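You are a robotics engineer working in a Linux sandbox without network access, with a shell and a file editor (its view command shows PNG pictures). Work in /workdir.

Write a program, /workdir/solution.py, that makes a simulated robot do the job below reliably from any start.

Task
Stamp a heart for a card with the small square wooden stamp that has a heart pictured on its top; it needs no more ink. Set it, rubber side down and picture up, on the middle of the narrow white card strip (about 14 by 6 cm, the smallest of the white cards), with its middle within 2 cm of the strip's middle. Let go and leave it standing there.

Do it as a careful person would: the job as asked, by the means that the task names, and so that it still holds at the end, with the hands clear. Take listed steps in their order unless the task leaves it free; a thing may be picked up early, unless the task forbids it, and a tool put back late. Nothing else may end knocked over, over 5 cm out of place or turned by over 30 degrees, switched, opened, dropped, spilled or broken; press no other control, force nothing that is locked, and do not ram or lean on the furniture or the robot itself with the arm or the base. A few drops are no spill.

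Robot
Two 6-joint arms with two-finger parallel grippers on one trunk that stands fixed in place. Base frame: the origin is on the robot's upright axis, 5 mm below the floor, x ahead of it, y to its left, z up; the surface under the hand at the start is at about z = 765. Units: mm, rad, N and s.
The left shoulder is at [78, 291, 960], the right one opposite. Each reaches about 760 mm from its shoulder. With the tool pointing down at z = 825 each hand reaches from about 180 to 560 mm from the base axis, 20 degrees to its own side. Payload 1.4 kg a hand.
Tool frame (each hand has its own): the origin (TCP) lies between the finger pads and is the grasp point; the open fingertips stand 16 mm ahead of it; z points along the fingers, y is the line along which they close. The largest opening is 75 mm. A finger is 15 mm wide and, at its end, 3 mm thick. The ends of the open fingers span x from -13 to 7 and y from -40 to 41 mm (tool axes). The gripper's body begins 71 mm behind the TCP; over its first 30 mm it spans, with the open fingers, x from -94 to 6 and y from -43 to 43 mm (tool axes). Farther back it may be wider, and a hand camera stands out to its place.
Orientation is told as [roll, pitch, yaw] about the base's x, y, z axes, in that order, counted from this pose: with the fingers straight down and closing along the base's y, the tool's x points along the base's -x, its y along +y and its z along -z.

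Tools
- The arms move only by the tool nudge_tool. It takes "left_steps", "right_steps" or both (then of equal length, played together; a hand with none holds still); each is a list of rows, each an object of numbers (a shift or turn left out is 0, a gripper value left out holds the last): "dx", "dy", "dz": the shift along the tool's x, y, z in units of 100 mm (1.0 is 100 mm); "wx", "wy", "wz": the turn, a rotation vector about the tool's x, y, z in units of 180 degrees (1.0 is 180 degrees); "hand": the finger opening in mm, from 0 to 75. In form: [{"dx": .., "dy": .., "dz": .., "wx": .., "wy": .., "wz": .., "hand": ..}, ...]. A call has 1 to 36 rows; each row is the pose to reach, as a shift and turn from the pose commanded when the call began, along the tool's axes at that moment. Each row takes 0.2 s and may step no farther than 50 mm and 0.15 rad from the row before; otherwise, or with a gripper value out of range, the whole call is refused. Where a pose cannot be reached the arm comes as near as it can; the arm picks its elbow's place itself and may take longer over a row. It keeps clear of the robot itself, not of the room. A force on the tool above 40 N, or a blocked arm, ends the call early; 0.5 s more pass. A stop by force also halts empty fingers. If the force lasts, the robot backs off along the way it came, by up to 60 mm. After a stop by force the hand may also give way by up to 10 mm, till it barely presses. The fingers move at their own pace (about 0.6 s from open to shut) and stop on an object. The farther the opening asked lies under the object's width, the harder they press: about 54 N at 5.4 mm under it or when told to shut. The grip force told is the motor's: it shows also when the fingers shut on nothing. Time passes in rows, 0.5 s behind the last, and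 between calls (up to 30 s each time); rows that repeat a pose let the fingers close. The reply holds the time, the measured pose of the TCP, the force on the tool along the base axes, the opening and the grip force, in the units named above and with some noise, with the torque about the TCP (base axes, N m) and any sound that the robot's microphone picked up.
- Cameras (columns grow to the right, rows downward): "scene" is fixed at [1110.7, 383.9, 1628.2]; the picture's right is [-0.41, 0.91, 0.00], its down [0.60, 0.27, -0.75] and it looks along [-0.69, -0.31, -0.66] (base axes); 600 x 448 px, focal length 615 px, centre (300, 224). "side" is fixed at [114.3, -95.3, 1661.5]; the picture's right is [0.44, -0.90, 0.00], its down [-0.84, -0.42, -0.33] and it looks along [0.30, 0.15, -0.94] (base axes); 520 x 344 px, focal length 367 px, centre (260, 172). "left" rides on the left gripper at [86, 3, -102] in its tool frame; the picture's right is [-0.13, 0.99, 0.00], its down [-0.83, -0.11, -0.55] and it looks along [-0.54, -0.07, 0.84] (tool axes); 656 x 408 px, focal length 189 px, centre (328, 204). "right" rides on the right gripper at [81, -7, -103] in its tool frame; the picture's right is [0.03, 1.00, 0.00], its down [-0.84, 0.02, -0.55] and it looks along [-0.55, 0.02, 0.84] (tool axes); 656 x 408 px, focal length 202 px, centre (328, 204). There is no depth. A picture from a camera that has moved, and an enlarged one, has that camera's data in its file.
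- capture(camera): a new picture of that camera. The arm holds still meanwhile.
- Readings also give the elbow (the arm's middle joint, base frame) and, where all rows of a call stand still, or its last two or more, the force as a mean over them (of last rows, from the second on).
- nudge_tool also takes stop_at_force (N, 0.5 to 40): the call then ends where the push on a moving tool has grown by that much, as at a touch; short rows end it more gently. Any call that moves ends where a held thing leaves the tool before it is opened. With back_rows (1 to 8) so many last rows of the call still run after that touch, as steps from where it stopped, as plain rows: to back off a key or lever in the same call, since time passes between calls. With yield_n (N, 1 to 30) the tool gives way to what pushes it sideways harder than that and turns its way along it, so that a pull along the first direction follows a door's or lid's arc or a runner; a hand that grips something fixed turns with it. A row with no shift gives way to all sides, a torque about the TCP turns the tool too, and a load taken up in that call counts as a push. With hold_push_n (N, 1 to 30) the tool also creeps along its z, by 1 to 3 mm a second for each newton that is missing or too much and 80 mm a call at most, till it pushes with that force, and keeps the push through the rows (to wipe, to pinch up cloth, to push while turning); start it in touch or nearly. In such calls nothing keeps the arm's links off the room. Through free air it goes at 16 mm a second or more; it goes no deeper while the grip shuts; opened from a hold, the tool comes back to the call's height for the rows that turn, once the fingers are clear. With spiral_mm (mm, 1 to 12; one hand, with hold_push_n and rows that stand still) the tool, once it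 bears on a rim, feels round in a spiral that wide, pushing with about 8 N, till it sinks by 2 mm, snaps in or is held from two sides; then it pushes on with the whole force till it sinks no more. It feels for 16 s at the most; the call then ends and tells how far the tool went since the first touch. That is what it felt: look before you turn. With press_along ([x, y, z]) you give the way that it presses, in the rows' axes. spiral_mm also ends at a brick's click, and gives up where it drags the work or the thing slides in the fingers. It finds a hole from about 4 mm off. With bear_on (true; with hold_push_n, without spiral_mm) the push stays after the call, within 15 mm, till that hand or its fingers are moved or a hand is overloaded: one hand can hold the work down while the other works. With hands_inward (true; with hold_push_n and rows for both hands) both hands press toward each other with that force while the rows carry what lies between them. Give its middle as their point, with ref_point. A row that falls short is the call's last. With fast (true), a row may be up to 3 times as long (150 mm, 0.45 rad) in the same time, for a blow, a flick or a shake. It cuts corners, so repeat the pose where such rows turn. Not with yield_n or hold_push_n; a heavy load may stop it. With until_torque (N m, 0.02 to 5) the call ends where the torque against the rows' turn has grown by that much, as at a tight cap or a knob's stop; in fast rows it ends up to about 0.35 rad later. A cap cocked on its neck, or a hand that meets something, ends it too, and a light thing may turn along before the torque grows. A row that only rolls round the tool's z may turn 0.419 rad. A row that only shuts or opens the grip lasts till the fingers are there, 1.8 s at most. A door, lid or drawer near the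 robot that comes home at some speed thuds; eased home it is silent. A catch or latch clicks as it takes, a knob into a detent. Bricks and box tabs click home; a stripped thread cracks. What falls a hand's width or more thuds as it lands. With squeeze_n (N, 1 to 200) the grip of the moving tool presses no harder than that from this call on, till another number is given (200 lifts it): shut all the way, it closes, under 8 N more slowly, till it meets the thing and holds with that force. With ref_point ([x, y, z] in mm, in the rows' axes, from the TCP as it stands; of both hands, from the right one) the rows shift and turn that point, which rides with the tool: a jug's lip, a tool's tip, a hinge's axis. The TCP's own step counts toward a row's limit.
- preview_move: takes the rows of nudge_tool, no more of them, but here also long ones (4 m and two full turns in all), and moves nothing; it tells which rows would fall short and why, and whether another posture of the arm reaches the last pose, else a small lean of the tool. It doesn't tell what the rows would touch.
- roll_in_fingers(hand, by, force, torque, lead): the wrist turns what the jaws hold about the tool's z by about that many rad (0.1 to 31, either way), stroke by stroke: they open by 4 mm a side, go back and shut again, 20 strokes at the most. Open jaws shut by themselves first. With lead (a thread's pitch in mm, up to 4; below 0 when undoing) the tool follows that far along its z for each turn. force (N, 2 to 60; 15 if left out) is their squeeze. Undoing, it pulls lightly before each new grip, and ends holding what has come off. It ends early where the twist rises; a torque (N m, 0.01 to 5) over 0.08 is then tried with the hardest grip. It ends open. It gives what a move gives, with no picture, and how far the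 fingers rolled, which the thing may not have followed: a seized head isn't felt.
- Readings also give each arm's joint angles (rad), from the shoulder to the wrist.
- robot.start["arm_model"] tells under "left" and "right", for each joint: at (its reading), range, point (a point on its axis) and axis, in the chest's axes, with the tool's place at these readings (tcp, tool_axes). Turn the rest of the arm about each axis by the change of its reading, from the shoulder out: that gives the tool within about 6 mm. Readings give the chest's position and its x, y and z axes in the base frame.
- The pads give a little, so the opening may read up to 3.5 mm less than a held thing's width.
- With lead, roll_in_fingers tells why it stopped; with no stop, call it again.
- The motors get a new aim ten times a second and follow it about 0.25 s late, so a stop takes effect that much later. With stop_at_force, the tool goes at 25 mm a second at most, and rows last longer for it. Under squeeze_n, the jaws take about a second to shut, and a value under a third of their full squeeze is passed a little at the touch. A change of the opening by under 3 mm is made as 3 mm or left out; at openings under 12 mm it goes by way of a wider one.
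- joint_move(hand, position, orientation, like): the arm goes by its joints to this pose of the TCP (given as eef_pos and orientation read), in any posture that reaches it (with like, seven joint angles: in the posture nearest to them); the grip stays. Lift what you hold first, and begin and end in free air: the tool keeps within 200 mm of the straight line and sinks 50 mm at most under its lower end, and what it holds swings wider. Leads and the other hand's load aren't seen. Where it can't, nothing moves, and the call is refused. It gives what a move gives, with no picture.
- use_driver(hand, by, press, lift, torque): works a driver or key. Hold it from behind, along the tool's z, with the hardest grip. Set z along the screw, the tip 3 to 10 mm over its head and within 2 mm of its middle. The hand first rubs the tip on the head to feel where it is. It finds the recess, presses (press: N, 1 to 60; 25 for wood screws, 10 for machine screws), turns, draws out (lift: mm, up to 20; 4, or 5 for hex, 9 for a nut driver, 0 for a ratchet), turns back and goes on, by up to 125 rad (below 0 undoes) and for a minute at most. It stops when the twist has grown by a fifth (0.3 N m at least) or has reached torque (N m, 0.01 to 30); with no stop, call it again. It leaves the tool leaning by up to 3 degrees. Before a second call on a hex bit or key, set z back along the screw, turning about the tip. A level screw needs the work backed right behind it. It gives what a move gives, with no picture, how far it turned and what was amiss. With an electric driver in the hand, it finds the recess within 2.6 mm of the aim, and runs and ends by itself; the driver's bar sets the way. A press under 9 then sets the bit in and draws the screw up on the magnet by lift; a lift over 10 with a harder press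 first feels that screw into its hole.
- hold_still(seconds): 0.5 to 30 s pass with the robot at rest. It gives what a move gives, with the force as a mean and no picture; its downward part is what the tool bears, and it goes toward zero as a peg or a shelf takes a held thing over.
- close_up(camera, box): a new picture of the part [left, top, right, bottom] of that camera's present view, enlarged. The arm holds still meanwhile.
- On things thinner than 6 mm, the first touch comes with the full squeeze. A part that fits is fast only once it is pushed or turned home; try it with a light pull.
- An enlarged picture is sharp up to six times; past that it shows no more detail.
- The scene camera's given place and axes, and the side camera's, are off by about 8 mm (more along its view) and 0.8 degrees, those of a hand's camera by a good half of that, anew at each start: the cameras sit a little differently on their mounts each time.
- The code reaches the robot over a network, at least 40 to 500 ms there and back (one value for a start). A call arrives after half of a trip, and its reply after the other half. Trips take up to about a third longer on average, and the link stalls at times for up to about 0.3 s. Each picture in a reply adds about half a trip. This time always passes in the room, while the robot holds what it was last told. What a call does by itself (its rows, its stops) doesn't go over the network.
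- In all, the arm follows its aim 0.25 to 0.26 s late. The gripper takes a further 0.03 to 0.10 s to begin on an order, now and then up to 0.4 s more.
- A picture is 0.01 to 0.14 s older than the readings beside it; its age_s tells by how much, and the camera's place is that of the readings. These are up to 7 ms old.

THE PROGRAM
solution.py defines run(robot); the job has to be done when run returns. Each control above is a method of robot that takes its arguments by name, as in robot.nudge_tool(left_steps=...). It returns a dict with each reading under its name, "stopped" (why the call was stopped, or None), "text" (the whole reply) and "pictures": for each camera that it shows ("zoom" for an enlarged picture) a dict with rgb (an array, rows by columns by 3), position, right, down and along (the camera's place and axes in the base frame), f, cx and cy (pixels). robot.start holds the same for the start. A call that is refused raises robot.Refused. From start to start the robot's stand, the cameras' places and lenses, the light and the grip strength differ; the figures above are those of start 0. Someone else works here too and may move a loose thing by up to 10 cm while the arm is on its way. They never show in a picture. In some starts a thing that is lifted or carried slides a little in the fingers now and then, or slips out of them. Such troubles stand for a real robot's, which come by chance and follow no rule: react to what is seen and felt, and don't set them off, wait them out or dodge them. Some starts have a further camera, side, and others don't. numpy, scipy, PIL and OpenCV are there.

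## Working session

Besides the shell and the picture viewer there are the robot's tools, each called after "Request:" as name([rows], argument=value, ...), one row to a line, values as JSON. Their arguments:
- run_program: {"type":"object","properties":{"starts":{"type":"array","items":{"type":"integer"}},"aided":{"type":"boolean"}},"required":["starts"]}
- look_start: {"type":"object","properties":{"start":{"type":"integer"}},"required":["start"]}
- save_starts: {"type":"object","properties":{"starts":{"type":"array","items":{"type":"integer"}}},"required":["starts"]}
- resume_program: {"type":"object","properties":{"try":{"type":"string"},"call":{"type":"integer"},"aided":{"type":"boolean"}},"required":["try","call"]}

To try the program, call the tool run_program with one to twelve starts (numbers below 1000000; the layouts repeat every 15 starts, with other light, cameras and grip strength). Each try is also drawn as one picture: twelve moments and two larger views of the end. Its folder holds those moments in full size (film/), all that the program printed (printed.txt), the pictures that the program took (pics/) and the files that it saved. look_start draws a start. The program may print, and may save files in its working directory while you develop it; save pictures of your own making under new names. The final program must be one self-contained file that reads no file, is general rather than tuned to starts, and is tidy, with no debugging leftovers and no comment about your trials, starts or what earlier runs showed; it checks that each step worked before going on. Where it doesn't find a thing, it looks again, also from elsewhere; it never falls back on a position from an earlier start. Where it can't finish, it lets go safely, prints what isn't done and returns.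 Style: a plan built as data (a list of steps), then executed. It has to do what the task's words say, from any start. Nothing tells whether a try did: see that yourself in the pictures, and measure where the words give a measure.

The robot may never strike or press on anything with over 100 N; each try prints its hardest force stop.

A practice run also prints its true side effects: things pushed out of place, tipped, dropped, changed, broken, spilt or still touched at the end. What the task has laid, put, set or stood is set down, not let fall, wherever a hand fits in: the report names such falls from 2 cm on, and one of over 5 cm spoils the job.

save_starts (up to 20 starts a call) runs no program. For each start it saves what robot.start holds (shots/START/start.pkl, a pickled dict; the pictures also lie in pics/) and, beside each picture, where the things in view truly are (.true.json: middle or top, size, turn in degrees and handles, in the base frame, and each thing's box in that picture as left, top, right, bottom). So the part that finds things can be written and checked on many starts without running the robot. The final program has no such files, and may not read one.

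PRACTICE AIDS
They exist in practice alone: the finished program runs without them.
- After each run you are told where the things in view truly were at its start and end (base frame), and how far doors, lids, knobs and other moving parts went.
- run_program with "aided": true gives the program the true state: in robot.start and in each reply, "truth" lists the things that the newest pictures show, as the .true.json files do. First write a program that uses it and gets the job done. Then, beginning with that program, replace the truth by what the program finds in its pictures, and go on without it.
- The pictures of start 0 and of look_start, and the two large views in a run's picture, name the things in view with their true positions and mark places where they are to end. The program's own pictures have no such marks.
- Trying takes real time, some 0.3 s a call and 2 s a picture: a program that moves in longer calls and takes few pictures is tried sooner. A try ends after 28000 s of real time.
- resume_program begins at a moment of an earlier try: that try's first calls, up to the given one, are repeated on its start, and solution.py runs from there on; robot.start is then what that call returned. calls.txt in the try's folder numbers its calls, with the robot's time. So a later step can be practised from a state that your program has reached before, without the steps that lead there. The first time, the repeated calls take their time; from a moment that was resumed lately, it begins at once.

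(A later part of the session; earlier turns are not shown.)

```bash
cd /workdir && cat part_vision.py
```

```text
"""Set the wooden heart stamp on the middle of the narrow white card strip.

The arm's readings are a few degrees off, so every picture is levelled by the straight lines in
it, and the last stretch of each approach is steered by the hand's own camera. Units: mm, rad, N.
"""
from collections import namedtuple
from copy import copy
from itertools import product

import cv2
import numpy as np
from scipy import ndimage
from scipy.optimize import least_squares, minimize
from scipy.spatial.transform import Rotation

# The things.
STAMP = np.array([35.0, 33.0, 23.0])    # overall size of the stamp
RUBBER = 3.5                            # the part of its height that lies under the wooden block
ROUNDING = 2.0                          # radius of the block's upright edges
STRIP = (140.0, 57.0)
FOLDED_CARD = (140.0, 108.0)            # the larger card, which has to be told from the strip
DESK = 765.0                            # rough height of the desk, to aim the first pictures

# The robot.
UP = np.array([0.0, 0.0, 1.0])
POINTING_DOWN = np.diag([-1.0, 1.0, -1.0])
OPEN = 75.0
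FINGERTIP = np.array([1.0, 1.0, 16.0])  # tip of a shut finger, in the tool's frame

Found = namedtuple("Found", "centre axes score")


# ---------------------------------------------------------------- geometry

def turn(vector):
    return Rotation.from_rotvec(vector).as_matrix()


def heading(vector):
    return float(np.arctan2(vector[1], vector[0]))


def ahead(yaw):
    return np.array([np.cos(yaw), np.sin(yaw), 0.0])


def unit(vectors):
    return vectors / np.maximum(np.linalg.norm(vectors, axis=-1, keepdims=True), 1e-9)


def apart(a, b):
    """Distance of two points as seen from above."""
    return float(np.hypot(a[0] - b[0], a[1] - b[1]))


def wrap(angle, period=2 * np.pi):
    return (angle + period / 2) % period - period / 2


def corners(centre, axes, size):
    return centre + np.array(list(product((-0.5, 0.5), repeat=3))) * size @ axes.T


def circle(centre, radius):
    return np.array([centre + radius * ahead(yaw) for yaw in np.arange(12) * np.pi / 6])


def sample(image, pixels):
    return cv2.remap(image, np.float32(pixels), None, cv2.INTER_LINEAR, borderMode=cv2.BORDER_REPLICATE)


def blur(image, across, down=0):
    return cv2.GaussianBlur(image, (0, 0), sigmaX=across, sigmaY=down)


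class View:
    """A picture with the place, axes (right, down, along) and lens of its camera."""

    def __init__(self, picture):
        self.rgb = np.ascontiguousarray(picture["rgb"], np.uint8)
        self.origin = np.array(picture["position"], float)
        self.axes = np.array([picture[name] for name in ("right", "down", "along")], float).T
        self.f = picture["f"]
        self.middle = np.array([picture["cx"], picture["cy"]], float)
        self.size = np.array(self.rgb.shape[1::-1])
        self.hidden = np.zeros(self.rgb.shape[:2], np.uint8)

    def shift(self, rotation, source, target):
        """Turn the camera about the point source, then carry that point to target."""
        self.origin = target + rotation @ (self.origin - source)
        self.axes = rotation @ self.axes
        return self

    def project(self, points):
        local = (np.asarray(points) - self.origin) @ self.axes
        return self.middle + self.f * local[..., :2] / np.maximum(local[..., 2:], 1e-3)

    def shows(self, pixels):
        return ((pixels >= 0) & (pixels <= self.size - 1)).all(-1)

    def hide(self, points):
        """Mark the part of the picture that a body with these corners covers."""
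        cv2.fillConvexPoly(self.hidden, cv2.convexHull(np.int32(np.clip(self.project(points), -9999, 9999))), 1)

    def rays(self, pixels):
        flat = (np.asarray(pixels) - self.middle) / self.f
        return unit(np.concatenate([flat, np.ones_like(flat[..., :1])], -1) @ self.axes.T)

    def tones(self):
        """Log brightness and two log colour differences: an edge is as strong in shade as in light."""
        red, green, blue = cv2.split(np.log(np.float32(self.rgb) + 20))
        return cv2.merge([(red + green + blue) / 3, red - blue, green - (red + blue) / 2])

    def from_above(self, image, centre, reach, step, yaw=0.0):
        """The level plane through centre as a map: its values, where it is seen, and its points."""
        ticks = np.arange(-round(reach / step), round(reach / step) + 1) * step
        points = centre + ticks[None, :, None] * ahead(yaw) + ticks[:, None, None] * ahead(yaw + np.pi / 2)
        pixels = self.project(points)
        return sample(image, np.clip(pixels, -1, 9999)), self.shows(pixels), points


# ---------------------------------------------------------------- levelling

def levelling(view):
    """The small rotation that makes the lines on the desk level and square, or None if they are too few."""
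    grey = cv2.createCLAHE(3, (4, 4)).apply(cv2.cvtColor(view.rgb, cv2.COLOR_RGB2GRAY))
    lines = cv2.createLineSegmentDetector().detect(grey)[0]
    if lines is None:
        return None
    lines = lines.reshape(-1, 2, 2)
    length = np.linalg.norm(lines[:, 0] - lines[:, 1], axis=1)
    rays = view.rays(lines)
    keep = (length > 14) & (rays[..., 2].max(1) < -0.15)
    if keep.sum() < 40:
        return None
    length, rays = length[keep], rays[keep]
    normals, middles = unit(np.cross(rays[:, 0], rays[:, 1])), unit(rays.mean(1))

    def misses(angles):
        directions = Rotation.from_euler("zxy", angles).as_matrix()[..., :2]
        return np.abs(normals @ directions / np.sqrt(1.001 - (middles @ directions) ** 2)).min(-1)

    leans = np.arange(-9, 9.1, 1.5)
    trials = np.radians(list(product(np.arange(-45, 45, 2), leans, leans)))
    first = trials[np.argmax(np.exp(-(misses(trials) / 0.03) ** 2) @ np.minimum(length, 120))]
    spread = np.hypot(0.3 / length, 0.003)
    fit = least_squares(lambda angles: misses(angles) / spread, first, loss="cauchy", x_scale=0.01)
    doubt = np.sqrt(np.diag(np.linalg.inv(fit.jac.T @ fit.jac + np.eye(3)))).max()
    if (fit.fun < 2).sum() < 40 or doubt > np.radians(0.4):
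        return None
    return Rotation.from_euler("xy", fit.x[1:]).as_matrix().T


# ---------------------------------------------------------------- the strip

def white_places(view, centre, reach):
    """Places that together cover the white paper on the desk, the middle of the largest sheet first."""
    step = 4.0
    tones, seen, points = view.from_above(blur(view.tones(), 1), centre, reach, step)
    if not seen.any():
        return []
    whiteness = tones[..., 0] - tones[..., 1] / 2
    white = seen & (whiteness > np.percentile(whiteness[seen], 97) - 0.2)
    white = ndimage.binary_closing(white, iterations=2)
    places = []
    while len(places) < 4:
        amount = blur(np.float32(white), 70 / step) * (ndimage.distance_transform_edt(white) * step > 18)
        if not amount.any():
            break
        places.append(points[np.unravel_index(amount.argmax(), amount.shape)])
        white &= np.linalg.norm(points - places[-1], axis=-1) > 130
    return places


class CardMap:
    """Evidence for the borders of a blank white card with a given heading, on a 1 mm grid."""

    def __init__(self, view, tones, centre, reach, yaw):
        tones, seen, self.points = view.from_above(tones, centre, reach, 1.0, yaw)
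        self.yaw = yaw
        light = blur(tones[..., 0], 2)
        white = seen & (light > np.percentile(light[seen], 90) - 0.6)
        self.borders, marks = [], []
        for axis in (0, 1):
            smooth = blur(tones, *((4, 0.5) if axis == 0 else (0.5, 4)))
            slope = np.sqrt((np.gradient(smooth, axis=axis) ** 2).sum(-1))
            grain = max(np.percentile(blur(slope, 3)[white], 5), 0.001)
            marks.append(np.clip(slope / grain / 3 - 1, 0, 1))
            beside = ndimage.uniform_filter1d(slope, 7, axis) + np.float32(~white)
            for inward in (1, -1):
                contrast = slope / np.maximum(np.roll(beside, -6 * inward, axis), grain)
                border = np.clip(np.log(np.maximum(contrast / 2, 1)), 0, 1)
                self.borders.append(ndimage.gaussian_filter1d(ndimage.maximum_filter1d(border, 3, axis), 0.8, axis))
        hidden = seen & (view.from_above(view.hidden, centre, reach, 1.0, yaw)[0] > 0)
        self.marks = cv2.integral(np.float32(np.where(white, np.maximum(*marks), 1) * ~hidden))

    def forget(self, card, size):
        """Drop the evidence that belongs to the borders of another card."""
        if abs(wrap(self.yaw - heading(card.axes[:, 0]), np.pi / 2)) < 0.2:
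            beyond = (np.abs((self.points - card.centre) @ card.axes[:, :2]) - np.divide(size, 2)).max(-1)
            for border in self.borders:
                border[np.abs(beyond) < 4] *= 0.2

    def best(self, size, blank):
        """The rectangle of this size with the most border; marks inside count against it by blank."""
        sums = [np.cumsum(border, axis=1 - k // 2) for k, border in enumerate(self.borders)]
        count = len(self.points)
        options = []
        for quarter in (0, 1):
            wide, high = np.roll(np.round(size).astype(int), quarter)
            top, bottom = slice(0, count - high), slice(high, count)
            left, right = slice(0, count - wide), slice(wide, count)
            score = ((sums[0][top, right] - sums[0][top, left] + sums[1][bottom, right] - sums[1][bottom, left]) / wide
                     + (sums[2][bottom, left] - sums[2][top, left] + sums[3][bottom, right] - sums[3][top, right]) / high) / 4
            rows = self.marks[high - 5:count - 5] - self.marks[6:count - high + 6]
            inside = rows[:, wide - 5:count - 5] - rows[:, 6:count - wide + 6]
            score = score - blank * inside / ((wide - 11) * (high - 11))
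            row, column = np.unravel_index(score.argmax(), score.shape)
            centre = (self.points[row, column] + self.points[row + high, column + wide]) / 2
            options.append(Found(centre, turn(UP * (self.yaw + quarter * np.pi / 2)), float(score[row, column])))
        return max(options, key=lambda option: option.score)


def find_strip(view, near, reach, yaw=None):
    """The strip within reach of near, or None. Its apparent size tells how far below the camera it lies."""
    if not view.shows(view.project(near)):
        return None
    tones = blur(view.tones(), 0.8)
    yaws = np.radians(np.arange(0, 90, 2.0)) if yaw is None else yaw + np.radians(np.arange(-6, 6.1, 1.0))
    maps = [CardMap(view, tones, near, reach, angle) for angle in yaws]

    def search(size, scales, blank):
        def best(among, scales):
            options = [(grid.best(np.multiply(size, scale), blank), scale) for grid in among for scale in scales]
            return max(options, key=lambda option: option[0].score)
        return best(sorted(maps, key=lambda grid: -best([grid], scales[2::5])[0].score)[:3], scales)

    scales = np.arange(0.82, 1.18, 0.007)
    card, scale = search(FOLDED_CARD, scales, 0.5)
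    if card.score > 0.55:
        for grid in maps:
            grid.forget(card, np.multiply(FOLDED_CARD, scale))
        scales = scale * np.linspace(0.995, 1.02, 5)
    strip, scale = search(STRIP, scales, 1.0)
    DBG.append((card.score, strip.score, scale))
    if strip.score < 0.4:
        return None
    return strip._replace(centre=view.origin + (strip.centre - view.origin) / scale)


# ---------------------------------------------------------------- the stamp

def heart_picture(step, yaw=0.0):
    """The middle of the stamp's top as a map, and the round part of it that is compared."""
    fine, half = 8, int(15 / step)
    t = np.linspace(0, 2 * np.pi, 120)
    curve = np.c_[16 * np.sin(t) ** 3, 13 * np.cos(t) - 5 * np.cos(2 * t) - 2 * np.cos(3 * t) - np.cos(4 * t) + 2.6]
    curve = curve @ turn(UP * yaw)[:2, :2].T
    canvas = np.ones(((2 * half + 1) * fine,) * 2, np.float32)
    heart, ring = (np.int32((curve * scale / step + half + 0.5) * fine) for scale in (0.595, 0.765))
    cv2.fillPoly(canvas, [heart], 0)
    cv2.polylines(canvas, [ring], True, 0, max(1, round(0.35 * fine / step)))
    ticks = np.arange(-half, half + 1)
    disc = np.hypot(*np.meshgrid(ticks, ticks)) <= half + 0.5
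    return blur(cv2.resize(canvas, disc.shape, interpolation=cv2.INTER_AREA), 0.8), disc


def heart_likeness(image, step, turns):
    """For each point of a map, the best match with the heart picture and the heading that gives it."""
    yaws = np.arange(turns) * 2 * np.pi / turns
    half = int(15 / step)
    image = cv2.copyMakeBorder(image - image.mean(), *[half] * 4, cv2.BORDER_REPLICATE)
    scores = []
    for yaw in yaws:
        picture, disc = heart_picture(step, yaw)
        kernel = np.float32((picture - picture[disc].mean()) * disc / picture[disc].std() / disc.sum())
        scores.append(cv2.matchTemplate(image, kernel, cv2.TM_CCORR))
    mean, square = (cv2.matchTemplate(power, np.float32(disc / disc.sum()), cv2.TM_CCORR) for power in (image, image ** 2))
    return np.max(scores, 0) / np.sqrt(np.maximum(square - mean ** 2, 0) + 36), yaws[np.argmax(scores, 0)]


def heart_places(view, centre, reach):
    """Places in a wide picture that look like the heart picture, the likeliest first."""
    step = 1.5
    image, seen, points = view.from_above(np.float32(view.rgb[..., 1]), centre, reach, step)
    score = heart_likeness(image, step, 12)[0] * seen
    peaks = (score == ndimage.maximum_filter(score, 25)) & (score > 0.45)
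    return list(points[peaks][np.argsort(-score[peaks])][:4])


def find_heart(view, near):
    """The upright stamp, by the heart on its top, in a close picture of the place near; or None."""
    green = np.float32(view.rgb[..., 1])
    options = []
    for scale in np.arange(0.76, 1.3, 0.06):
        image, seen, points = view.from_above(blur(green, 1), view.origin + scale * (near - view.origin), 70, 1.0)
        score, yaws = heart_likeness(image, 1.0, 24)
        at = np.unravel_index(np.argmax(score * seen), score.shape)
        options.append((score[at] * seen[at], points[at], yaws[at]))
    _, top, yaw = max(options, key=lambda option: option[0])
    picture, disc = heart_picture(0.5)
    ray = unit(top - view.origin)

    def posed(x):
        return top + [x[0], x[1], 0] + 5 * x[2] * ray, yaw + 0.1 * x[3]

    def unlikeness(x):
        centre, angle = posed(x)
        image = blur(view.from_above(green, centre, 15, 0.5, angle)[0], 0.7)[disc]
        return -np.cov(image, picture[disc])[0, 1] / (np.hypot(image.std(), 2) * picture[disc].std())

    fit = minimize(unlikeness, np.zeros(4), method="Nelder-Mead",
                   options={"initial_simplex": np.r_[np.zeros((1, 4)), np.eye(4)], "xatol": 0.02})
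    top, yaw = posed(fit.x)
    DBG.append(-fit.fun)
    return Found(top - UP * STAMP[2] / 2, turn(UP * yaw), -fit.fun) if -fit.fun > 0.85 else None


def block_outline(eye):
    """Points and directions along the edges of the wooden block that show from eye, in its own frame."""
    half = STAMP / 2
    top, foot = half[2] - 0.3, RUBBER - half[2]
    edges = []
    for axis, sign in product((0, 1), (1, -1)):
        out, along = np.eye(3)[axis] * sign, np.eye(3)[1 - axis]
        span = along * (half[1 - axis] - 3)
        facing = unit(eye - out * half[axis]) @ out > 0.12
        if facing or unit(eye - UP * top)[2] > 0.12:
            edges.append((out * (half[axis] - 0.3) + UP * top, span))
        if facing:
            edges.append((out * half[axis] + UP * foot, span))
    posts = np.array(list(product((1, -1), (1, -1), (0,)))) * (half - ROUNDING)
    if apart(eye, (0, 0)) > 60:
        sideways = unit(np.cross(UP, posts - eye))
        bearing = sideways @ eye
        for post, sign in ((bearing.argmax(), 1), (bearing.argmin(), -1)):
            middle = posts[post] + sign * ROUNDING * sideways[post] + UP * (top + foot) / 2
            edges.append((middle, UP * ((top - foot) / 2 - 1.5)))
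    shares = np.linspace(-1, 1, 12)
    return (np.array([middle + share * span for middle, span in edges for share in shares]),
            unit(np.array([span for _, span in edges for _ in shares])))


def fit_block(view, guess, reach, turns):
    """The stamp by its block's edges, within reach of guess and turned by about one of turns; or None."""
    tones = view.tones()
    rough = blur(tones, 1.5)
    across, down = np.gradient(rough, axis=1), np.gradient(rough, axis=0)
    ray = unit(guess.centre - view.origin)
    per_mm = view.f / ((guess.centre - view.origin) @ view.axes[:, 2])
    if per_mm <= 0:
        return None
    maps = []
    for angle in np.arange(12) * np.pi / 12:
        over = np.linalg.norm(across * np.cos(angle) + down * np.sin(angle), axis=-1)
        along = np.linalg.norm(down * np.cos(angle) - across * np.sin(angle), axis=-1)
        edge = np.clip((over - 2 * along) / 0.05, 0, 1)
        maps.append(blur(ndimage.maximum_filter(edge, int(1.2 * per_mm) | 1), 0.4 * per_mm))
    maps = np.array(maps)
    clutter = np.clip(np.sqrt((across ** 2 + down ** 2).sum(-1)) / 0.04 - 0.5, 0, 1)

    def traced(centre, axes):
        points, directions = block_outline((view.origin - centre) @ axes)
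        pixels = view.project(centre + points @ axes.T)
        tangent = unit(view.project(centre + (points + directions) @ axes.T) - pixels)
        return points, pixels, tangent[:, ::-1] * [-1, 1]

    def scores(centres, axes):
        def cells(points):
            pixels = view.project(centres[:, None] + points @ axes.T)
            return tuple(np.moveaxis(np.clip(np.round(pixels), 0, view.size - 1).astype(int), -1, 0)[::-1])
        points, _, normals = traced(centres.mean(0), axes)
        kinds = np.round(np.arctan2(normals[:, 1], normals[:, 0]) * 12 / np.pi).astype(int) % 12
        eye = (view.origin - centres.mean(0)) @ axes
        axis = int(abs(eye[1]) > abs(eye[0]))
        face = np.array([np.eye(3)[axis] * np.sign(eye[axis]) * STAMP[axis] / 2 + np.eye(3)[1 - axis] * a + UP * b
                         for a in np.linspace(-13, 13, 9) for b in np.linspace(-5, 8.5, 6)])
        face_shows = abs(unit(eye)[axis]) > 0.5
        return maps[(kinds,) + cells(points)].mean(1) - face_shows * clutter[cells(face)].mean(1)

    def refined(centre, axes):
        first = axes
        for window in (2.0, 1.5, 1.0, 0.8):
            points, pixels, normals = traced(centre, axes)
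            offsets = np.linspace(-window, window, 21) * per_mm
            probes = pixels[:, None] + offsets[:, None] * normals[:, None]
            slope = np.linalg.norm(sample(across, probes) * normals[:, None, :1]
                                   + sample(down, probes) * normals[:, None, 1:], axis=-1)
            slope *= np.exp(sample(rough[..., 0], probes) - 4.5)
            peak = slope.argmax(1)
            goals = pixels + offsets[peak, None] * normals
            weight = np.clip(slope.max(1) / 0.02, 0, 1) * (peak % 20 != 0)

            def misses(x):
                turned = turn(x[3:] / 20) @ axes
                off = ((view.project(centre + x[:3] + points @ turned.T) - goals) * normals).sum(1)
                return np.r_[weight * off / (0.3 * per_mm), Rotation.from_matrix(turned @ first.T).as_rotvec() / 0.03]

            x = least_squares(misses, np.zeros(6), loss="soft_l1").x
            centre, axes = centre + x[:3], turn(x[3:] / 20) @ axes
        return Found(centre, axes, float(scores(centre[None], axes)[0]))

    side = unit(np.cross(ray, UP))
    ticks = np.arange(-reach, reach + 0.1, 1.5)
    shifts = np.array(list(product(ticks, ticks, np.arange(-18, 19, 6)))) @ [side, np.cross(side, ray), ray]
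    starts = []
    for vector in turns:
        axes = turn(vector) @ guess.axes
        score = scores(guess.centre + shifts, axes)
        starts.append((score.max(), guess.centre + shifts[score.argmax()], axes))
    starts.sort(key=lambda start: -start[0])
    best = max((refined(centre, axes) for _, centre, axes in starts[:3]), key=lambda found: found.score)
    DBG.append(best.score)
    return best if best.score > 0.7 and view.shows(traced(best.centre, best.axes)[1]).mean() > 0.9 else None


# ---------------------------------------------------------------- the fingertips

def find_fingertips(view, tips, roots):
    """Pixels of the dark fingers' tips over white paper, given about where tips and roots are; or None."""
    grey = blur(cv2.cvtColor(view.rgb, cv2.COLOR_RGB2GRAY), 1)
    dark = cv2.threshold(grey, 0, 1, cv2.THRESH_BINARY_INV + cv2.THRESH_OTSU)[1]
    labels = ndimage.label(ndimage.binary_opening(dark, iterations=3))[0]
    spots = np.argwhere(labels)[:, ::-1]
    if not len(spots):
        return None
    outward = unit(view.project(tips).mean(0) - view.project(roots).mean(0))
    found = []
    for root in view.project(roots):
        column, row = spots[np.linalg.norm(spots - root, axis=1).argmin()]
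        finger = np.argwhere(labels == labels[row, column])[:, ::-1]
        found.append(finger[finger @ outward > (finger @ outward).max() - 3].mean(0))
    return np.array(found)


DBG = []
```

```bash
cd /workdir && cat part_control.py && cat part_debug.py build.sh sm.sh off.py ed.py tt.py
```

```text
# ---------------------------------------------------------------- the arms

class Setback(Exception):
    """A step did not work."""


def tool_axes(yaw, tilt):
    """Fingers leaning from straight down toward the heading yaw, and closing level."""
    return Rotation.from_euler("yz", [-tilt, yaw]).as_matrix() @ POINTING_DOWN


def enlarge(robot, camera, view, points):
    """A close picture of the part of view that holds these points."""
    pixels = view.project(points)
    low = np.clip(pixels.min(0), 0, view.size - 30)
    high = np.clip(pixels.max(0), low + 30, view.size)
    return View(robot.close_up(camera=camera, box=[int(edge) for edge in (*low, *high)])["pictures"]["zoom"])


class Arm:
    """One arm with its camera. Places that it sees are right in relation to its own fingers."""

    def __init__(self, robot, side, readings):
        self.robot, self.side, self.readings = robot, side, readings
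        self.shoulder = np.array(robot.start["arm_model"][side]["point"][0])
        self.commanded = self.read_axes
        self.mount = View(robot.start["pictures"][side]).shift(self.read_axes.T, self.position, np.zeros(3))
        self.lean = np.zeros(3)

    @property
    def position(self):
        return np.array(self.readings[f"{self.side}_eef_pos"], float)

    @property
    def gap(self):
        return self.readings[f"{self.side}_finger_gap"]

    @property
    def read_axes(self):
        return Rotation.from_euler("xyz", self.readings[f"{self.side}_orientation"]).as_matrix() @ POINTING_DOWN

    @property
    def axes(self):
        """The tool's true axes: the error of the reading swings round with the arm."""
        return turn(turn(UP * self.bearing(self.position)) @ self.lean) @ self.read_axes

    def bearing(self, point):
        return heading(point - self.shoulder)

    def to_tool(self, thing):
        return thing._replace(centre=(thing.centre - self.position) @ self.axes, axes=self.axes.T @ thing.axes)

    def from_tool(self, thing):
        return thing._replace(centre=self.position + self.axes @ thing.centre, axes=self.axes @ thing.axes)

    def fingertips(self, back=0.0):
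        """Both tips, or the points that far back along the fingers."""
        x, y, z = FINGERTIP
        return self.position + np.array([[x, sign * (y + self.gap / 2), z - back] for sign in (1, -1)]) @ self.axes.T

    def row(self, position, axes, share=1.0):
        shift = (position - self.position) @ self.commanded * share / 100
        swing = Rotation.from_matrix(self.axes.T @ axes).as_rotvec() * share / np.pi
        return dict(zip(("dx", "dy", "dz", "wx", "wy", "wz"), map(float, (*shift, *swing))))

    def can_reach(self, positions, axes):
        reply = self.robot.preview_move(**{f"{self.side}_steps": [self.row(at, axes) for at in positions]})
        return "fall short" not in reply["text"]

    def move(self, position, axes=None, pace=35.0, hand=None, **options):
        """Go straight to a pose, by pace mm a row. Tells whether the way was within reach."""
        axes = self.axes if axes is None else axes
        swing = self.axes.T @ axes
        count = int(max(np.linalg.norm(position - self.position) / pace, Rotation.from_matrix(swing).magnitude() / 0.11)) + 1
        rows = [self.row(position, axes, (k + 1) / count) for k in range(count)]
        if hand is not None:
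            rows = [dict(row, hand=hand) for row in rows]
        reply = self.robot.nudge_tool(**{f"{self.side}_steps": rows}, **options)
        self.readings.update(reply)
        whole = not reply["stopped"] and "out of reach" not in reply["text"]
        self.commanded = self.commanded @ swing if whole else self.read_axes
        if reply["stopped"]:
            raise Setback(f"the move was stopped: {reply['stopped']}")
        return whole

    def rise_to(self, height, pace=20.0):
        """Go straight up. The soft joints take up the first of it, so see that it has got there."""
        for _ in range(4):
            if self.position[2] > height - 4:
                return
            self.move(self.position + UP * (height - self.position[2]), pace=pace)

    def park(self):
        self.move(np.array([270.0, 1.2 * self.shoulder[1], DESK + 230]), tool_axes(0, 0))

    def posed(self, view):
        view.origin, view.axes = self.mount.origin, self.mount.axes
        return view.shift(self.axes, np.zeros(3), self.position)

    def look(self, points=None, level=False):
        """A picture, enlarged to these points if there are any; with level, it also corrects the tool's axes."""
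        if points is None:
            view = View(self.robot.capture(camera=self.side)["pictures"][self.side])
        else:
            view = enlarge(self.robot, self.side, self.posed(copy(self.mount)), points)
        correction = levelling(view) if level else None
        if correction is not None:
            self.lean = turn(-UP * self.bearing(self.position)) @ Rotation.from_matrix(correction).as_rotvec()
        return self.posed(view)

    def go_over(self, place, height, back=-30.0):
        """Hold the tool height above place and at least back short of it, with the camera on it."""
        distance, yaw = apart(place, self.shoulder), self.bearing(place)
        back = max(back, min(distance - 430, 90), distance - 620)
        tilt = max(0.0, min(back / 200, 0.45), (distance - back - 425) / 250)
        self.move(place - back * ahead(yaw) + UP * height, tool_axes(yaw, tilt))

    def sight_fingertips(self, white):
        """Correct the camera's place on the hand by how the fingertips show against a white place."""
        axes = tool_axes(self.bearing(white), np.clip((apart(white, self.shoulder) - 500) / 450, 0.1, 0.5))
        sight = axes @ (FINGERTIP * [1, 0, 1] - self.mount.origin)
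        self.move(white + sight * 85 / sight[2] - axes[:, 2] * FINGERTIP[2], axes)
        tips, roots = self.fingertips(), self.fingertips(back=20)
        view = self.look(np.r_[corners(tips[0], axes, 24), corners(tips[1], axes, 24)])
        pixels = find_fingertips(view, tips, roots)
        if pixels is None:
            return False
        across = [np.eye(3) - np.outer(ray, ray) for ray in view.rays(pixels)]
        error = np.linalg.solve(sum(across), sum(part @ (tip - view.origin) for part, tip in zip(across, tips)))
        miss = np.linalg.norm(across[0] @ (tips[0] - view.origin - error))
        DBG.append(("tips", error @ self.axes, error @ view.axes, miss))
        if np.linalg.norm(error) > 20 or miss > 1.5:
            return False
        self.mount.origin = self.mount.origin + error @ self.axes
        return True


# ---------------------------------------------------------------- the job

TILTS = np.radians(np.arange(35, 54, 2))    # leans of the fingers: more reaches farther, but lowers the camera
CAMERA_HEIGHT = 24.0                # the least that the camera keeps over the stamp's foot
TIP_HEIGHT = 7.5                    # of the gripping fingertips over the stamp's foot
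TIP_AHEAD = 5.0                     # and how far they reach past its middle
SQUEEZE = 50.0
HOVER = 28.0                        # of the carried stamp over the strip
GOOD_ENOUGH = 16.0                  # between the stamp's middle and the strip's


class Job:
    """The steps of the job, and what has been seen so far."""

    def __init__(self, robot):
        readings = dict(robot.start)
        self.robot = robot
        self.arms = [Arm(robot, side, readings) for side in ("left", "right")]
        self.arm = None         # the arm that does the work
        self.sighted = set()    # arms whose fingertips have been sighted
        self.strip = None
        self.stamp = None       # where it was last seen standing
        self.held = None        # how it sits in the fingers, in the tool's frame

    # -------- helpers

    def choose_arm(self, place):
        """Work with the arm nearer to place and put the other aside. Tells whether that is a change."""
        arm, other = sorted(self.arms, key=lambda arm: apart(place, arm.shoulder) - 25 * (arm is self.arm))
        if arm is self.arm:
            return False
        other.park()
        self.arm = arm
        return True

    def grips(self):
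        return STAMP[:2].min() - 6 < self.arm.gap < STAMP[:2].max() + 4

    def safe_tilts(self):
        camera = self.arm.mount.origin - FINGERTIP
        return [tilt for tilt in TILTS if tilt == TILTS[0] or TIP_HEIGHT + tool_axes(0, tilt)[2] @ camera > CAMERA_HEIGHT]

    def needed_tilt(self):
        """The least lean with which the fingers get over the strip with some reach to spare."""
        yaw = self.arm.bearing(self.strip.centre)
        beyond = self.strip.centre + 12 * ahead(yaw) + UP * (HOVER + STAMP[2])
        tilts = self.safe_tilts()
        return next((tilt for tilt in tilts if self.arm.can_reach([beyond], tool_axes(yaw, tilt))), tilts[-1])

    def see_strip(self, near, reach, yaw=None, stamp=None):
        view = self.arm.look(circle(near, reach - 15), level=True)
        if self.held:
            stamp = self.arm.from_tool(self.held)
        if stamp:
            view.hide(corners(stamp.centre, stamp.axes, STAMP + 10))
        return find_strip(view, near, reach, yaw)

    def see_block(self, guess, reach, turns):
        view = self.arm.look(corners(guess.centre, guess.axes, STAMP + 2 * reach))
        return fit_block(view, guess, reach, turns)

    def see_held(self):
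        """See how the stamp sits in the fingers now, and give its place in the room."""
        if not self.grips():
            raise Setback("the stamp has left the fingers")
        guess = self.arm.from_tool(self.held)
        pivots = [self.arm.axes[:, 1] * angle for angle in np.linspace(-0.6, 0.6, 13)]
        stamp = self.see_block(guess, 12, [np.zeros(3)]) or self.see_block(guess, 18, pivots)
        if not stamp:
            raise Setback("the stamp does not show squarely between the fingers")
        self.held = self.arm.to_tool(stamp)
        return stamp

    def grasp_point(self, axes):
        tips = self.stamp.centre + UP * (TIP_HEIGHT - STAMP[2] / 2) + TIP_AHEAD * ahead(heading(axes[:, 2]))
        return tips - axes @ (FINGERTIP * [1, 0, 1])

    def standing_point(self, place, axes):
        """Where the tool is, with these axes, when the held stamp just touches place."""
        centre, lie = axes @ self.held.centre, axes @ self.held.axes
        block = corners(centre + lie[:, 2] * RUBBER / 2, lie, STAMP - UP * RUBBER)
        rubber = corners(centre, lie, STAMP * [0.5, 0.5, 1])
        return place - np.r_[centre[:2], np.r_[block, rubber][:, 2].min()]

    def hover_pose(self):
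        """A pose that holds the stamp level over the strip's middle, squared with it if the arm allows."""
        up = self.held.axes[:, 2]
        tilts = self.safe_tilts()
        level = np.clip(np.arctan2(-up[0], -up[2]), 0, tilts[-1])
        bearing = self.arm.bearing(self.strip.centre)
        squared = bearing + wrap(heading(self.strip.axes[:, 0]) - bearing, np.pi / 2)
        options = [(squared, level, 0, 20), (bearing, level, 0, 5), (bearing, level, 4, 2)]
        options += [(bearing, tilt, 4, 2) for tilt in tilts if level < tilt < level + 0.2]
        for yaw, tilt, short, spare in options:
            axes = tool_axes(yaw, tilt)
            position = self.standing_point(self.strip.centre, axes) + UP * HOVER - short * ahead(bearing)
            if self.arm.can_reach([position + spare * ahead(bearing)], axes):
                break
        return position, axes

    def sink_to(self, height, margin):
        """Go straight down to within margin of height, half the way at a time, as the joints stick and slip."""
        for _ in range(8):
            left = self.arm.position[2] - height
            if left < margin:
                return
            self.arm.move(self.arm.position - UP * left / 2, pace=6)

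    def touch_down(self, height):
        """Sink in small steps till the tool follows no more, which is due at height. Pressing on would shift the cards."""
        arm, stuck = self.arm, 0.0
        for _ in range(20):
            before = arm.position
            step = np.clip((before[2] - height) / 2 + 1, 2, 5)
            arm.move(before - UP * step, pace=3)
            sunk = before[2] - arm.position[2]
            stuck = stuck + step - sunk if sunk < step / 2 else 0.0
            if stuck > (1.5 if arm.position[2] < height + 1 else 8):
                return
        raise Setback("the stamp met no surface")

    def clear_hand(self):
        """Leave the hand open and up in free air; a stamp still in it is first put back where it stood."""
        arm = self.arm
        if arm is None:
            return
        if self.held and self.grips():
            target = self.standing_point(self.stamp.centre - UP * STAMP[2] / 2, self.grasp_axes)
            if apart(target, arm.position) > 10:
                arm.rise_to(target[2] + 15)
                arm.move(target + UP * 20, self.grasp_axes, pace=20)
            self.sink_to(target[2], 10)
            self.touch_down(target[2])
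        elif self.held:
            self.stamp = self.arm.from_tool(self.held)
        self.held = None
        if arm.gap < OPEN - 3:
            arm.move(arm.position, hand=OPEN)
        arm.rise_to(DESK + 110)

    # -------- steps

    def locate_strip(self):
        """Look closely at each white place on the desk, from one vantage after another."""
        middle = np.array([560.0, 0.0, DESK])
        views = [arm.look(level=True) for arm in self.arms]
        places = [place for view in views for place in white_places(view, middle, 400)[:1]]
        first = self.strip.centre if self.strip else np.mean(places or [middle], axis=0)
        for vantage in (first, middle + [0, 200, 0], middle - [0, 200, 0]):
            self.choose_arm(vantage)
            self.arm.go_over(vantage, 170, back=90)
            for place in [vantage] + white_places(self.arm.look(level=True), vantage, 300):
                if apart(place, vantage) > 60:
                    self.arm.go_over(place, 170, back=90)
                rough = self.see_strip(place, 190)
                if not rough:
                    continue
                self.choose_arm(rough.centre)
                self.arm.go_over(rough.centre, 130, back=90)
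                strip = self.see_strip(rough.centre, 130, heading(rough.axes[:, 0]))
                if strip:
                    self.strip = strip
                    return
        raise Setback("the narrow white strip is nowhere to be seen")

    def sight_fingertips(self):
        for shift in ([0, 0, 0], [-50, -40, 0], [-50, 40, 0]):
            if self.arm in self.sighted or self.arm.sight_fingertips(self.strip.centre + shift):
                self.sighted.add(self.arm)
                return
        raise Setback("the fingertips do not show against the paper")

    def locate_stamp(self):
        """Pick out what may be the heart in a wide picture, and make sure of it from close above."""
        arm, top = self.arm, self.strip.centre[2] + STAMP[2] + 5
        vantages = [(380, 0), (380, 180), (380, -180), (550, 100), (550, -100)]
        if self.stamp:
            vantages.insert(0, self.stamp.centre[:2])
        for vantage in vantages:
            vantage = np.r_[vantage, top]
            arm.go_over(vantage, 150, back=20)
            for place in heart_places(arm.look(level=True), vantage, 220):
                rough = find_heart(arm.look(circle(place, 60)), place)
                if not rough:
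                    continue
                place = rough.centre + UP * STAMP[2] / 2
                arm.go_over(np.r_[place[:2], top], 100, back=0)
                view = arm.look(circle(place, 60))
                stamp = find_heart(view, place)
                if stamp and fit_block(view, stamp, 3, [np.zeros(3)]):
                    self.stamp = stamp
                    return
        raise Setback("no stamp with a heart on top is to be seen")

    def reach_for_stamp(self):
        """Come down around the stamp, leaning as the fingers must lean later to reach the strip."""
        arm, tilt = self.arm, self.needed_tilt()

        def yaw(quarter):
            return heading(self.stamp.axes[:, 0]) + quarter * np.pi / 2

        for quarter in sorted(range(4), key=lambda quarter: abs(wrap(yaw(quarter) - arm.bearing(self.stamp.centre)))):
            axes = tool_axes(yaw(quarter), tilt)
            point = self.grasp_point(axes)
            if arm.can_reach([point + UP * 80, point - [12, 0, 12]], axes):
                break
        else:
            raise Setback("the stamp is out of reach")
        arm.move(point + UP * 80, axes)
        for height in (45, 12, 1, 0, 0, 0, 0):
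            self.grasp_axes = axes = tool_axes(yaw(quarter), tilt)
            arm.move(self.grasp_point(axes) + UP * height, axes, pace=12)
            stamp = self.see_block(self.stamp, 18 if height > 20 else 10, [UP * angle for angle in (0, -0.08, 0.08)])
            if not stamp:
                raise Setback("the stamp is no longer where it was")
            self.stamp = stamp._replace(axes=turn(UP * heading(stamp.axes[:, 0])))
            error = (self.grasp_point(axes) - arm.position) @ turn(UP * yaw(quarter))
            if (np.abs(error) < (4, 3, 2)).all():
                return
        if (np.abs(error) > (7, 6, 4)).any():
            raise Setback("the fingers did not get around the stamp")

    def grip_and_lift(self):
        arm = self.arm
        arm.move(arm.position, hand=0, squeeze_n=SQUEEZE)
        if not self.grips():
            raise Setback(f"the fingers shut to {arm.gap} mm, which is not the stamp's width")
        self.held = arm.to_tool(self.stamp)
        lift = max(12, self.strip.centre[2] + HOVER - (self.stamp.centre[2] - STAMP[2] / 2))
        arm.rise_to(arm.position[2] + lift, pace=8)
        self.see_held()

    def carry_to_strip(self):
        """Carry the stamp low over the desk, and steer it over the strip's middle by sight."""
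        for near_enough in (5, 6, 8, 10, 12, 14):
            self.arm.move(*self.hover_pose(), pace=20)
            strip = (self.see_strip(self.strip.centre, 120, heading(self.strip.axes[:, 0]))
                     or self.see_strip(self.strip.centre, 190))
            if not strip:
                raise Setback("the strip is no longer where it was")
            self.strip = strip
            if apart(self.see_held().centre, strip.centre) < near_enough:
                return
        raise Setback("the strip is out of reach with this grip")

    def set_down(self):
        self.sink_to(self.standing_point(self.strip.centre, self.arm.axes)[2], 12)
        self.see_held()
        DBG.append(("floor", self.standing_point(self.strip.centre, self.arm.axes)))
        self.touch_down(self.standing_point(self.strip.centre, self.arm.axes)[2])
        if not self.grips():
            raise Setback("the stamp has left the fingers")

    def let_go(self):
        self.stamp, self.held = self.arm.from_tool(self.held), None
        self.clear_hand()
        if self.arm.gap < OPEN - 5:
            raise Setback("the fingers did not open")

    def inspect(self):
        """From clear above, measure that the stamp stands level on the strip's middle."""
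        for height, back in ((130, 90), (100, 40), (170, 120)):
            self.arm.go_over(self.strip.centre, height, back)
            stamp = self.see_block(self.stamp, 16, [UP * angle for angle in (0, -0.1, 0.1)])
            strip = stamp and self.see_strip(self.strip.centre, 130, heading(self.strip.axes[:, 0]), stamp)
            if strip:
                self.stamp, self.strip = stamp, strip
                off = apart(stamp.centre, strip.centre)
                if off > GOOD_ENOUGH or stamp.axes[2, 2] < np.cos(0.2):
                    raise Setback(f"the stamp leans or stands off the middle (by {off:.0f} mm)")
                print(f"The stamp stands {off:.1f} mm from the middle of the strip.")
                return
        raise Setback("stamp and strip are not to be seen together")


Step = namedtuple("Step", "name action otherwise")

PLAN = [
    Step("find the strip", Job.locate_strip, otherwise="find the strip"),
    Step("sight the fingertips", Job.sight_fingertips, otherwise="find the strip"),
    Step("find the stamp", Job.locate_stamp, otherwise="find the strip"),
    Step("reach for the stamp", Job.reach_for_stamp, otherwise="find the stamp"),
    Step("grip and lift it", Job.grip_and_lift, otherwise="find the stamp"),
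    Step("carry it over the strip", Job.carry_to_strip, otherwise="find the strip"),
    Step("set it down", Job.set_down, otherwise="find the strip"),
    Step("let go and draw back", Job.let_go, otherwise="find the strip"),
    Step("see that it stands on the middle", Job.inspect, otherwise="find the strip"),
]
MOST_SETBACKS = 6


def run(robot):
    job, names = Job(robot), [step.name for step in PLAN]
    index = setbacks = 0
    while index < len(PLAN):
        step = PLAN[index]
        try:
            step.action(job)
            index += 1
        except (Setback, robot.Refused) as trouble:
            print(f"Could not {step.name}: {trouble}")
            try:
                job.clear_hand()
            except (Setback, robot.Refused) as trouble:
                print(f"Could not clear the hand: {trouble}")
            setbacks += 1
            if setbacks > MOST_SETBACKS:
                print("Not done: " + "; ".join(names[index:]) + ".")
                return
            index = names.index(step.otherwise)


import pickle as _pickle, builtins as _b
np.set_printoptions(precision=1, suppress=True, linewidth=200)
_out = []
def _p(*a): _b.print(*a, file=_out[0], flush=True)
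def print(*a): _b.print(*a); _p('##', *a)
def _f(x):
    if isinstance(x, Found): return f"{x.centre} {np.degrees(Rotation.from_matrix(x.axes).as_euler('zxy'))} {x.score:.2f}"
    if isinstance(x, (tuple, list)): return '(' + ', '.join(_f(y) for y in x) + ')'
    if isinstance(x, (float, np.floating)): return f"{x:.2f}"
    return str(x)
class _D(list):
    def append(self, x): _p('      dbg', _f(x))
DBG = _D()
_calls = []
def _wrap(name):
    fn = globals()[name]
    def g(*a):
        import copy as c
        keep = [dict(vars(c.deepcopy(x))) if isinstance(x, View) else tuple(x) if isinstance(x, Found) else x for x in a]
        r = fn(*a); _calls.append((name, keep))
        _p('   ', len(_calls) - 1, name, _f(np.degrees(Rotation.from_matrix(r).as_rotvec()) if name == 'levelling' and r is not None else r)); return r
    globals()[name] = g
for _n in ['levelling', 'white_places', 'find_strip', 'heart_places', 'find_heart', 'fit_block', 'find_fingertips']: _wrap(_n)
class _R:
    def __init__(s, r): s.r = r; s.start = r.start; s.Refused = r.Refused; s.n = 0
    def __getattr__(s, k):
        def g(**kw):
            r = getattr(s.r, k)(**kw); s.n += 1
            if k == 'nudge_tool':
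                h = 'left' if 'left_steps' in kw else 'right'; row = kw[h + '_steps'][-1]
                tr = r.get('truth') or []; tr = tr['things'] if isinstance(tr, dict) else tr
                T = {x['name']: x for x in tr}; a = T.get('wooden heart stamp', {}); b = T.get('white card strip', {})
                _p(' c%d' % s.n, r['t'], h[0], 'd%.1f' % (100 * np.linalg.norm([row.get(q, 0) for q in ('dx', 'dy', 'dz')])), r[h + '_eef_pos'], 'F', r[h + '_wrist_force'], r[h + '_finger_gap'], r['stopped'] or '', [v for q, v in r.items() if 'reach' in q or 'sound' in q] or '', *(('|', a.get('centre'), a.get('tilt'), a.get('foot_top_z', [0])[0], b.get('centre')) if T else ()))
            if k == 'preview_move': _p('  preview', r['text'][:100].replace('\n', ' / '))
            return r
        return g
_run = run
def _announce(st):
    def g(job): _p('STEP', st.name); return st.action(job)
    return st._replace(action=g)
PLAN = [_announce(s) for s in PLAN]
def run(robot):
    _out[:] = [open('out.txt', 'w')]; _calls.clear()
    try: _run(_R(robot))
    finally: _pickle.dump(_calls, open('calls.pkl', 'wb'))
#!/bin/bash
# dev: with logging; final: without
cd /workdir
if [ "$1" = final ]; then cat part_vision.py part_control.py | grep -v DBG > solution.py
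else cat part_vision.py part_control.py part_debug.py $2 > solution.py; fi
python3 -c "import solution"
#!/bin/bash
# short summary of the logs of a run
for d in "$@"; do echo "== $d"; grep -h "tips,\|##" $d/out.txt | cut -c1-140; sed -n '/floor/,/STEP see/p' $d/out.txt | grep -v STEP | sed 's/F \[[^]]*, \([^],]*\)\]/Fz \1/; s/\.0//g; s/,//g' | cut -c1-110; done
import part_vision as pv
from part_vision import *
from t2 import drawstamp, drawstrip, mont
import pickle, glob
def load(run):
    out=[]
    for name,args in pickle.load(open(f'runs/{run}/calls.pkl','rb')):
        a=[]
        for x in args:
            if isinstance(x,dict): v=View.__new__(View); v.__dict__.update(x); x=v
            elif isinstance(x,tuple): x=Found(*x)
            a.append(x)
        out.append((name,a))
    return out
def f(x): return x and f"{x.centre} {np.degrees(Rotation.from_matrix(x.axes).as_euler('zxy'))} {x.score:.2f}"
def ed(path,*pairs):
    s=open(path).read()
    for a,b in zip(pairs[::2],pairs[1::2]):
        if isinstance(a,tuple):
            i=s.index(a[0]); j=s.index(a[1],i+1) if a[1] else len(s); s=s[:i]+b+s[j:]
        else:
            assert s.count(a)==1,(s.count(a),a); s=s.replace(a,b)
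    open(path,'w').write(s)
import json,glob,pickle,numpy as np
def truth(i):
    T={}
    for f in glob.glob(f'shots/{i}/pics/*.true.json'):
        for t in json.load(open(f))['things']: T[t['name']]=t
    return T
def start(i): return pickle.load(open(f'shots/{i}/start.pkl','rb'))
```

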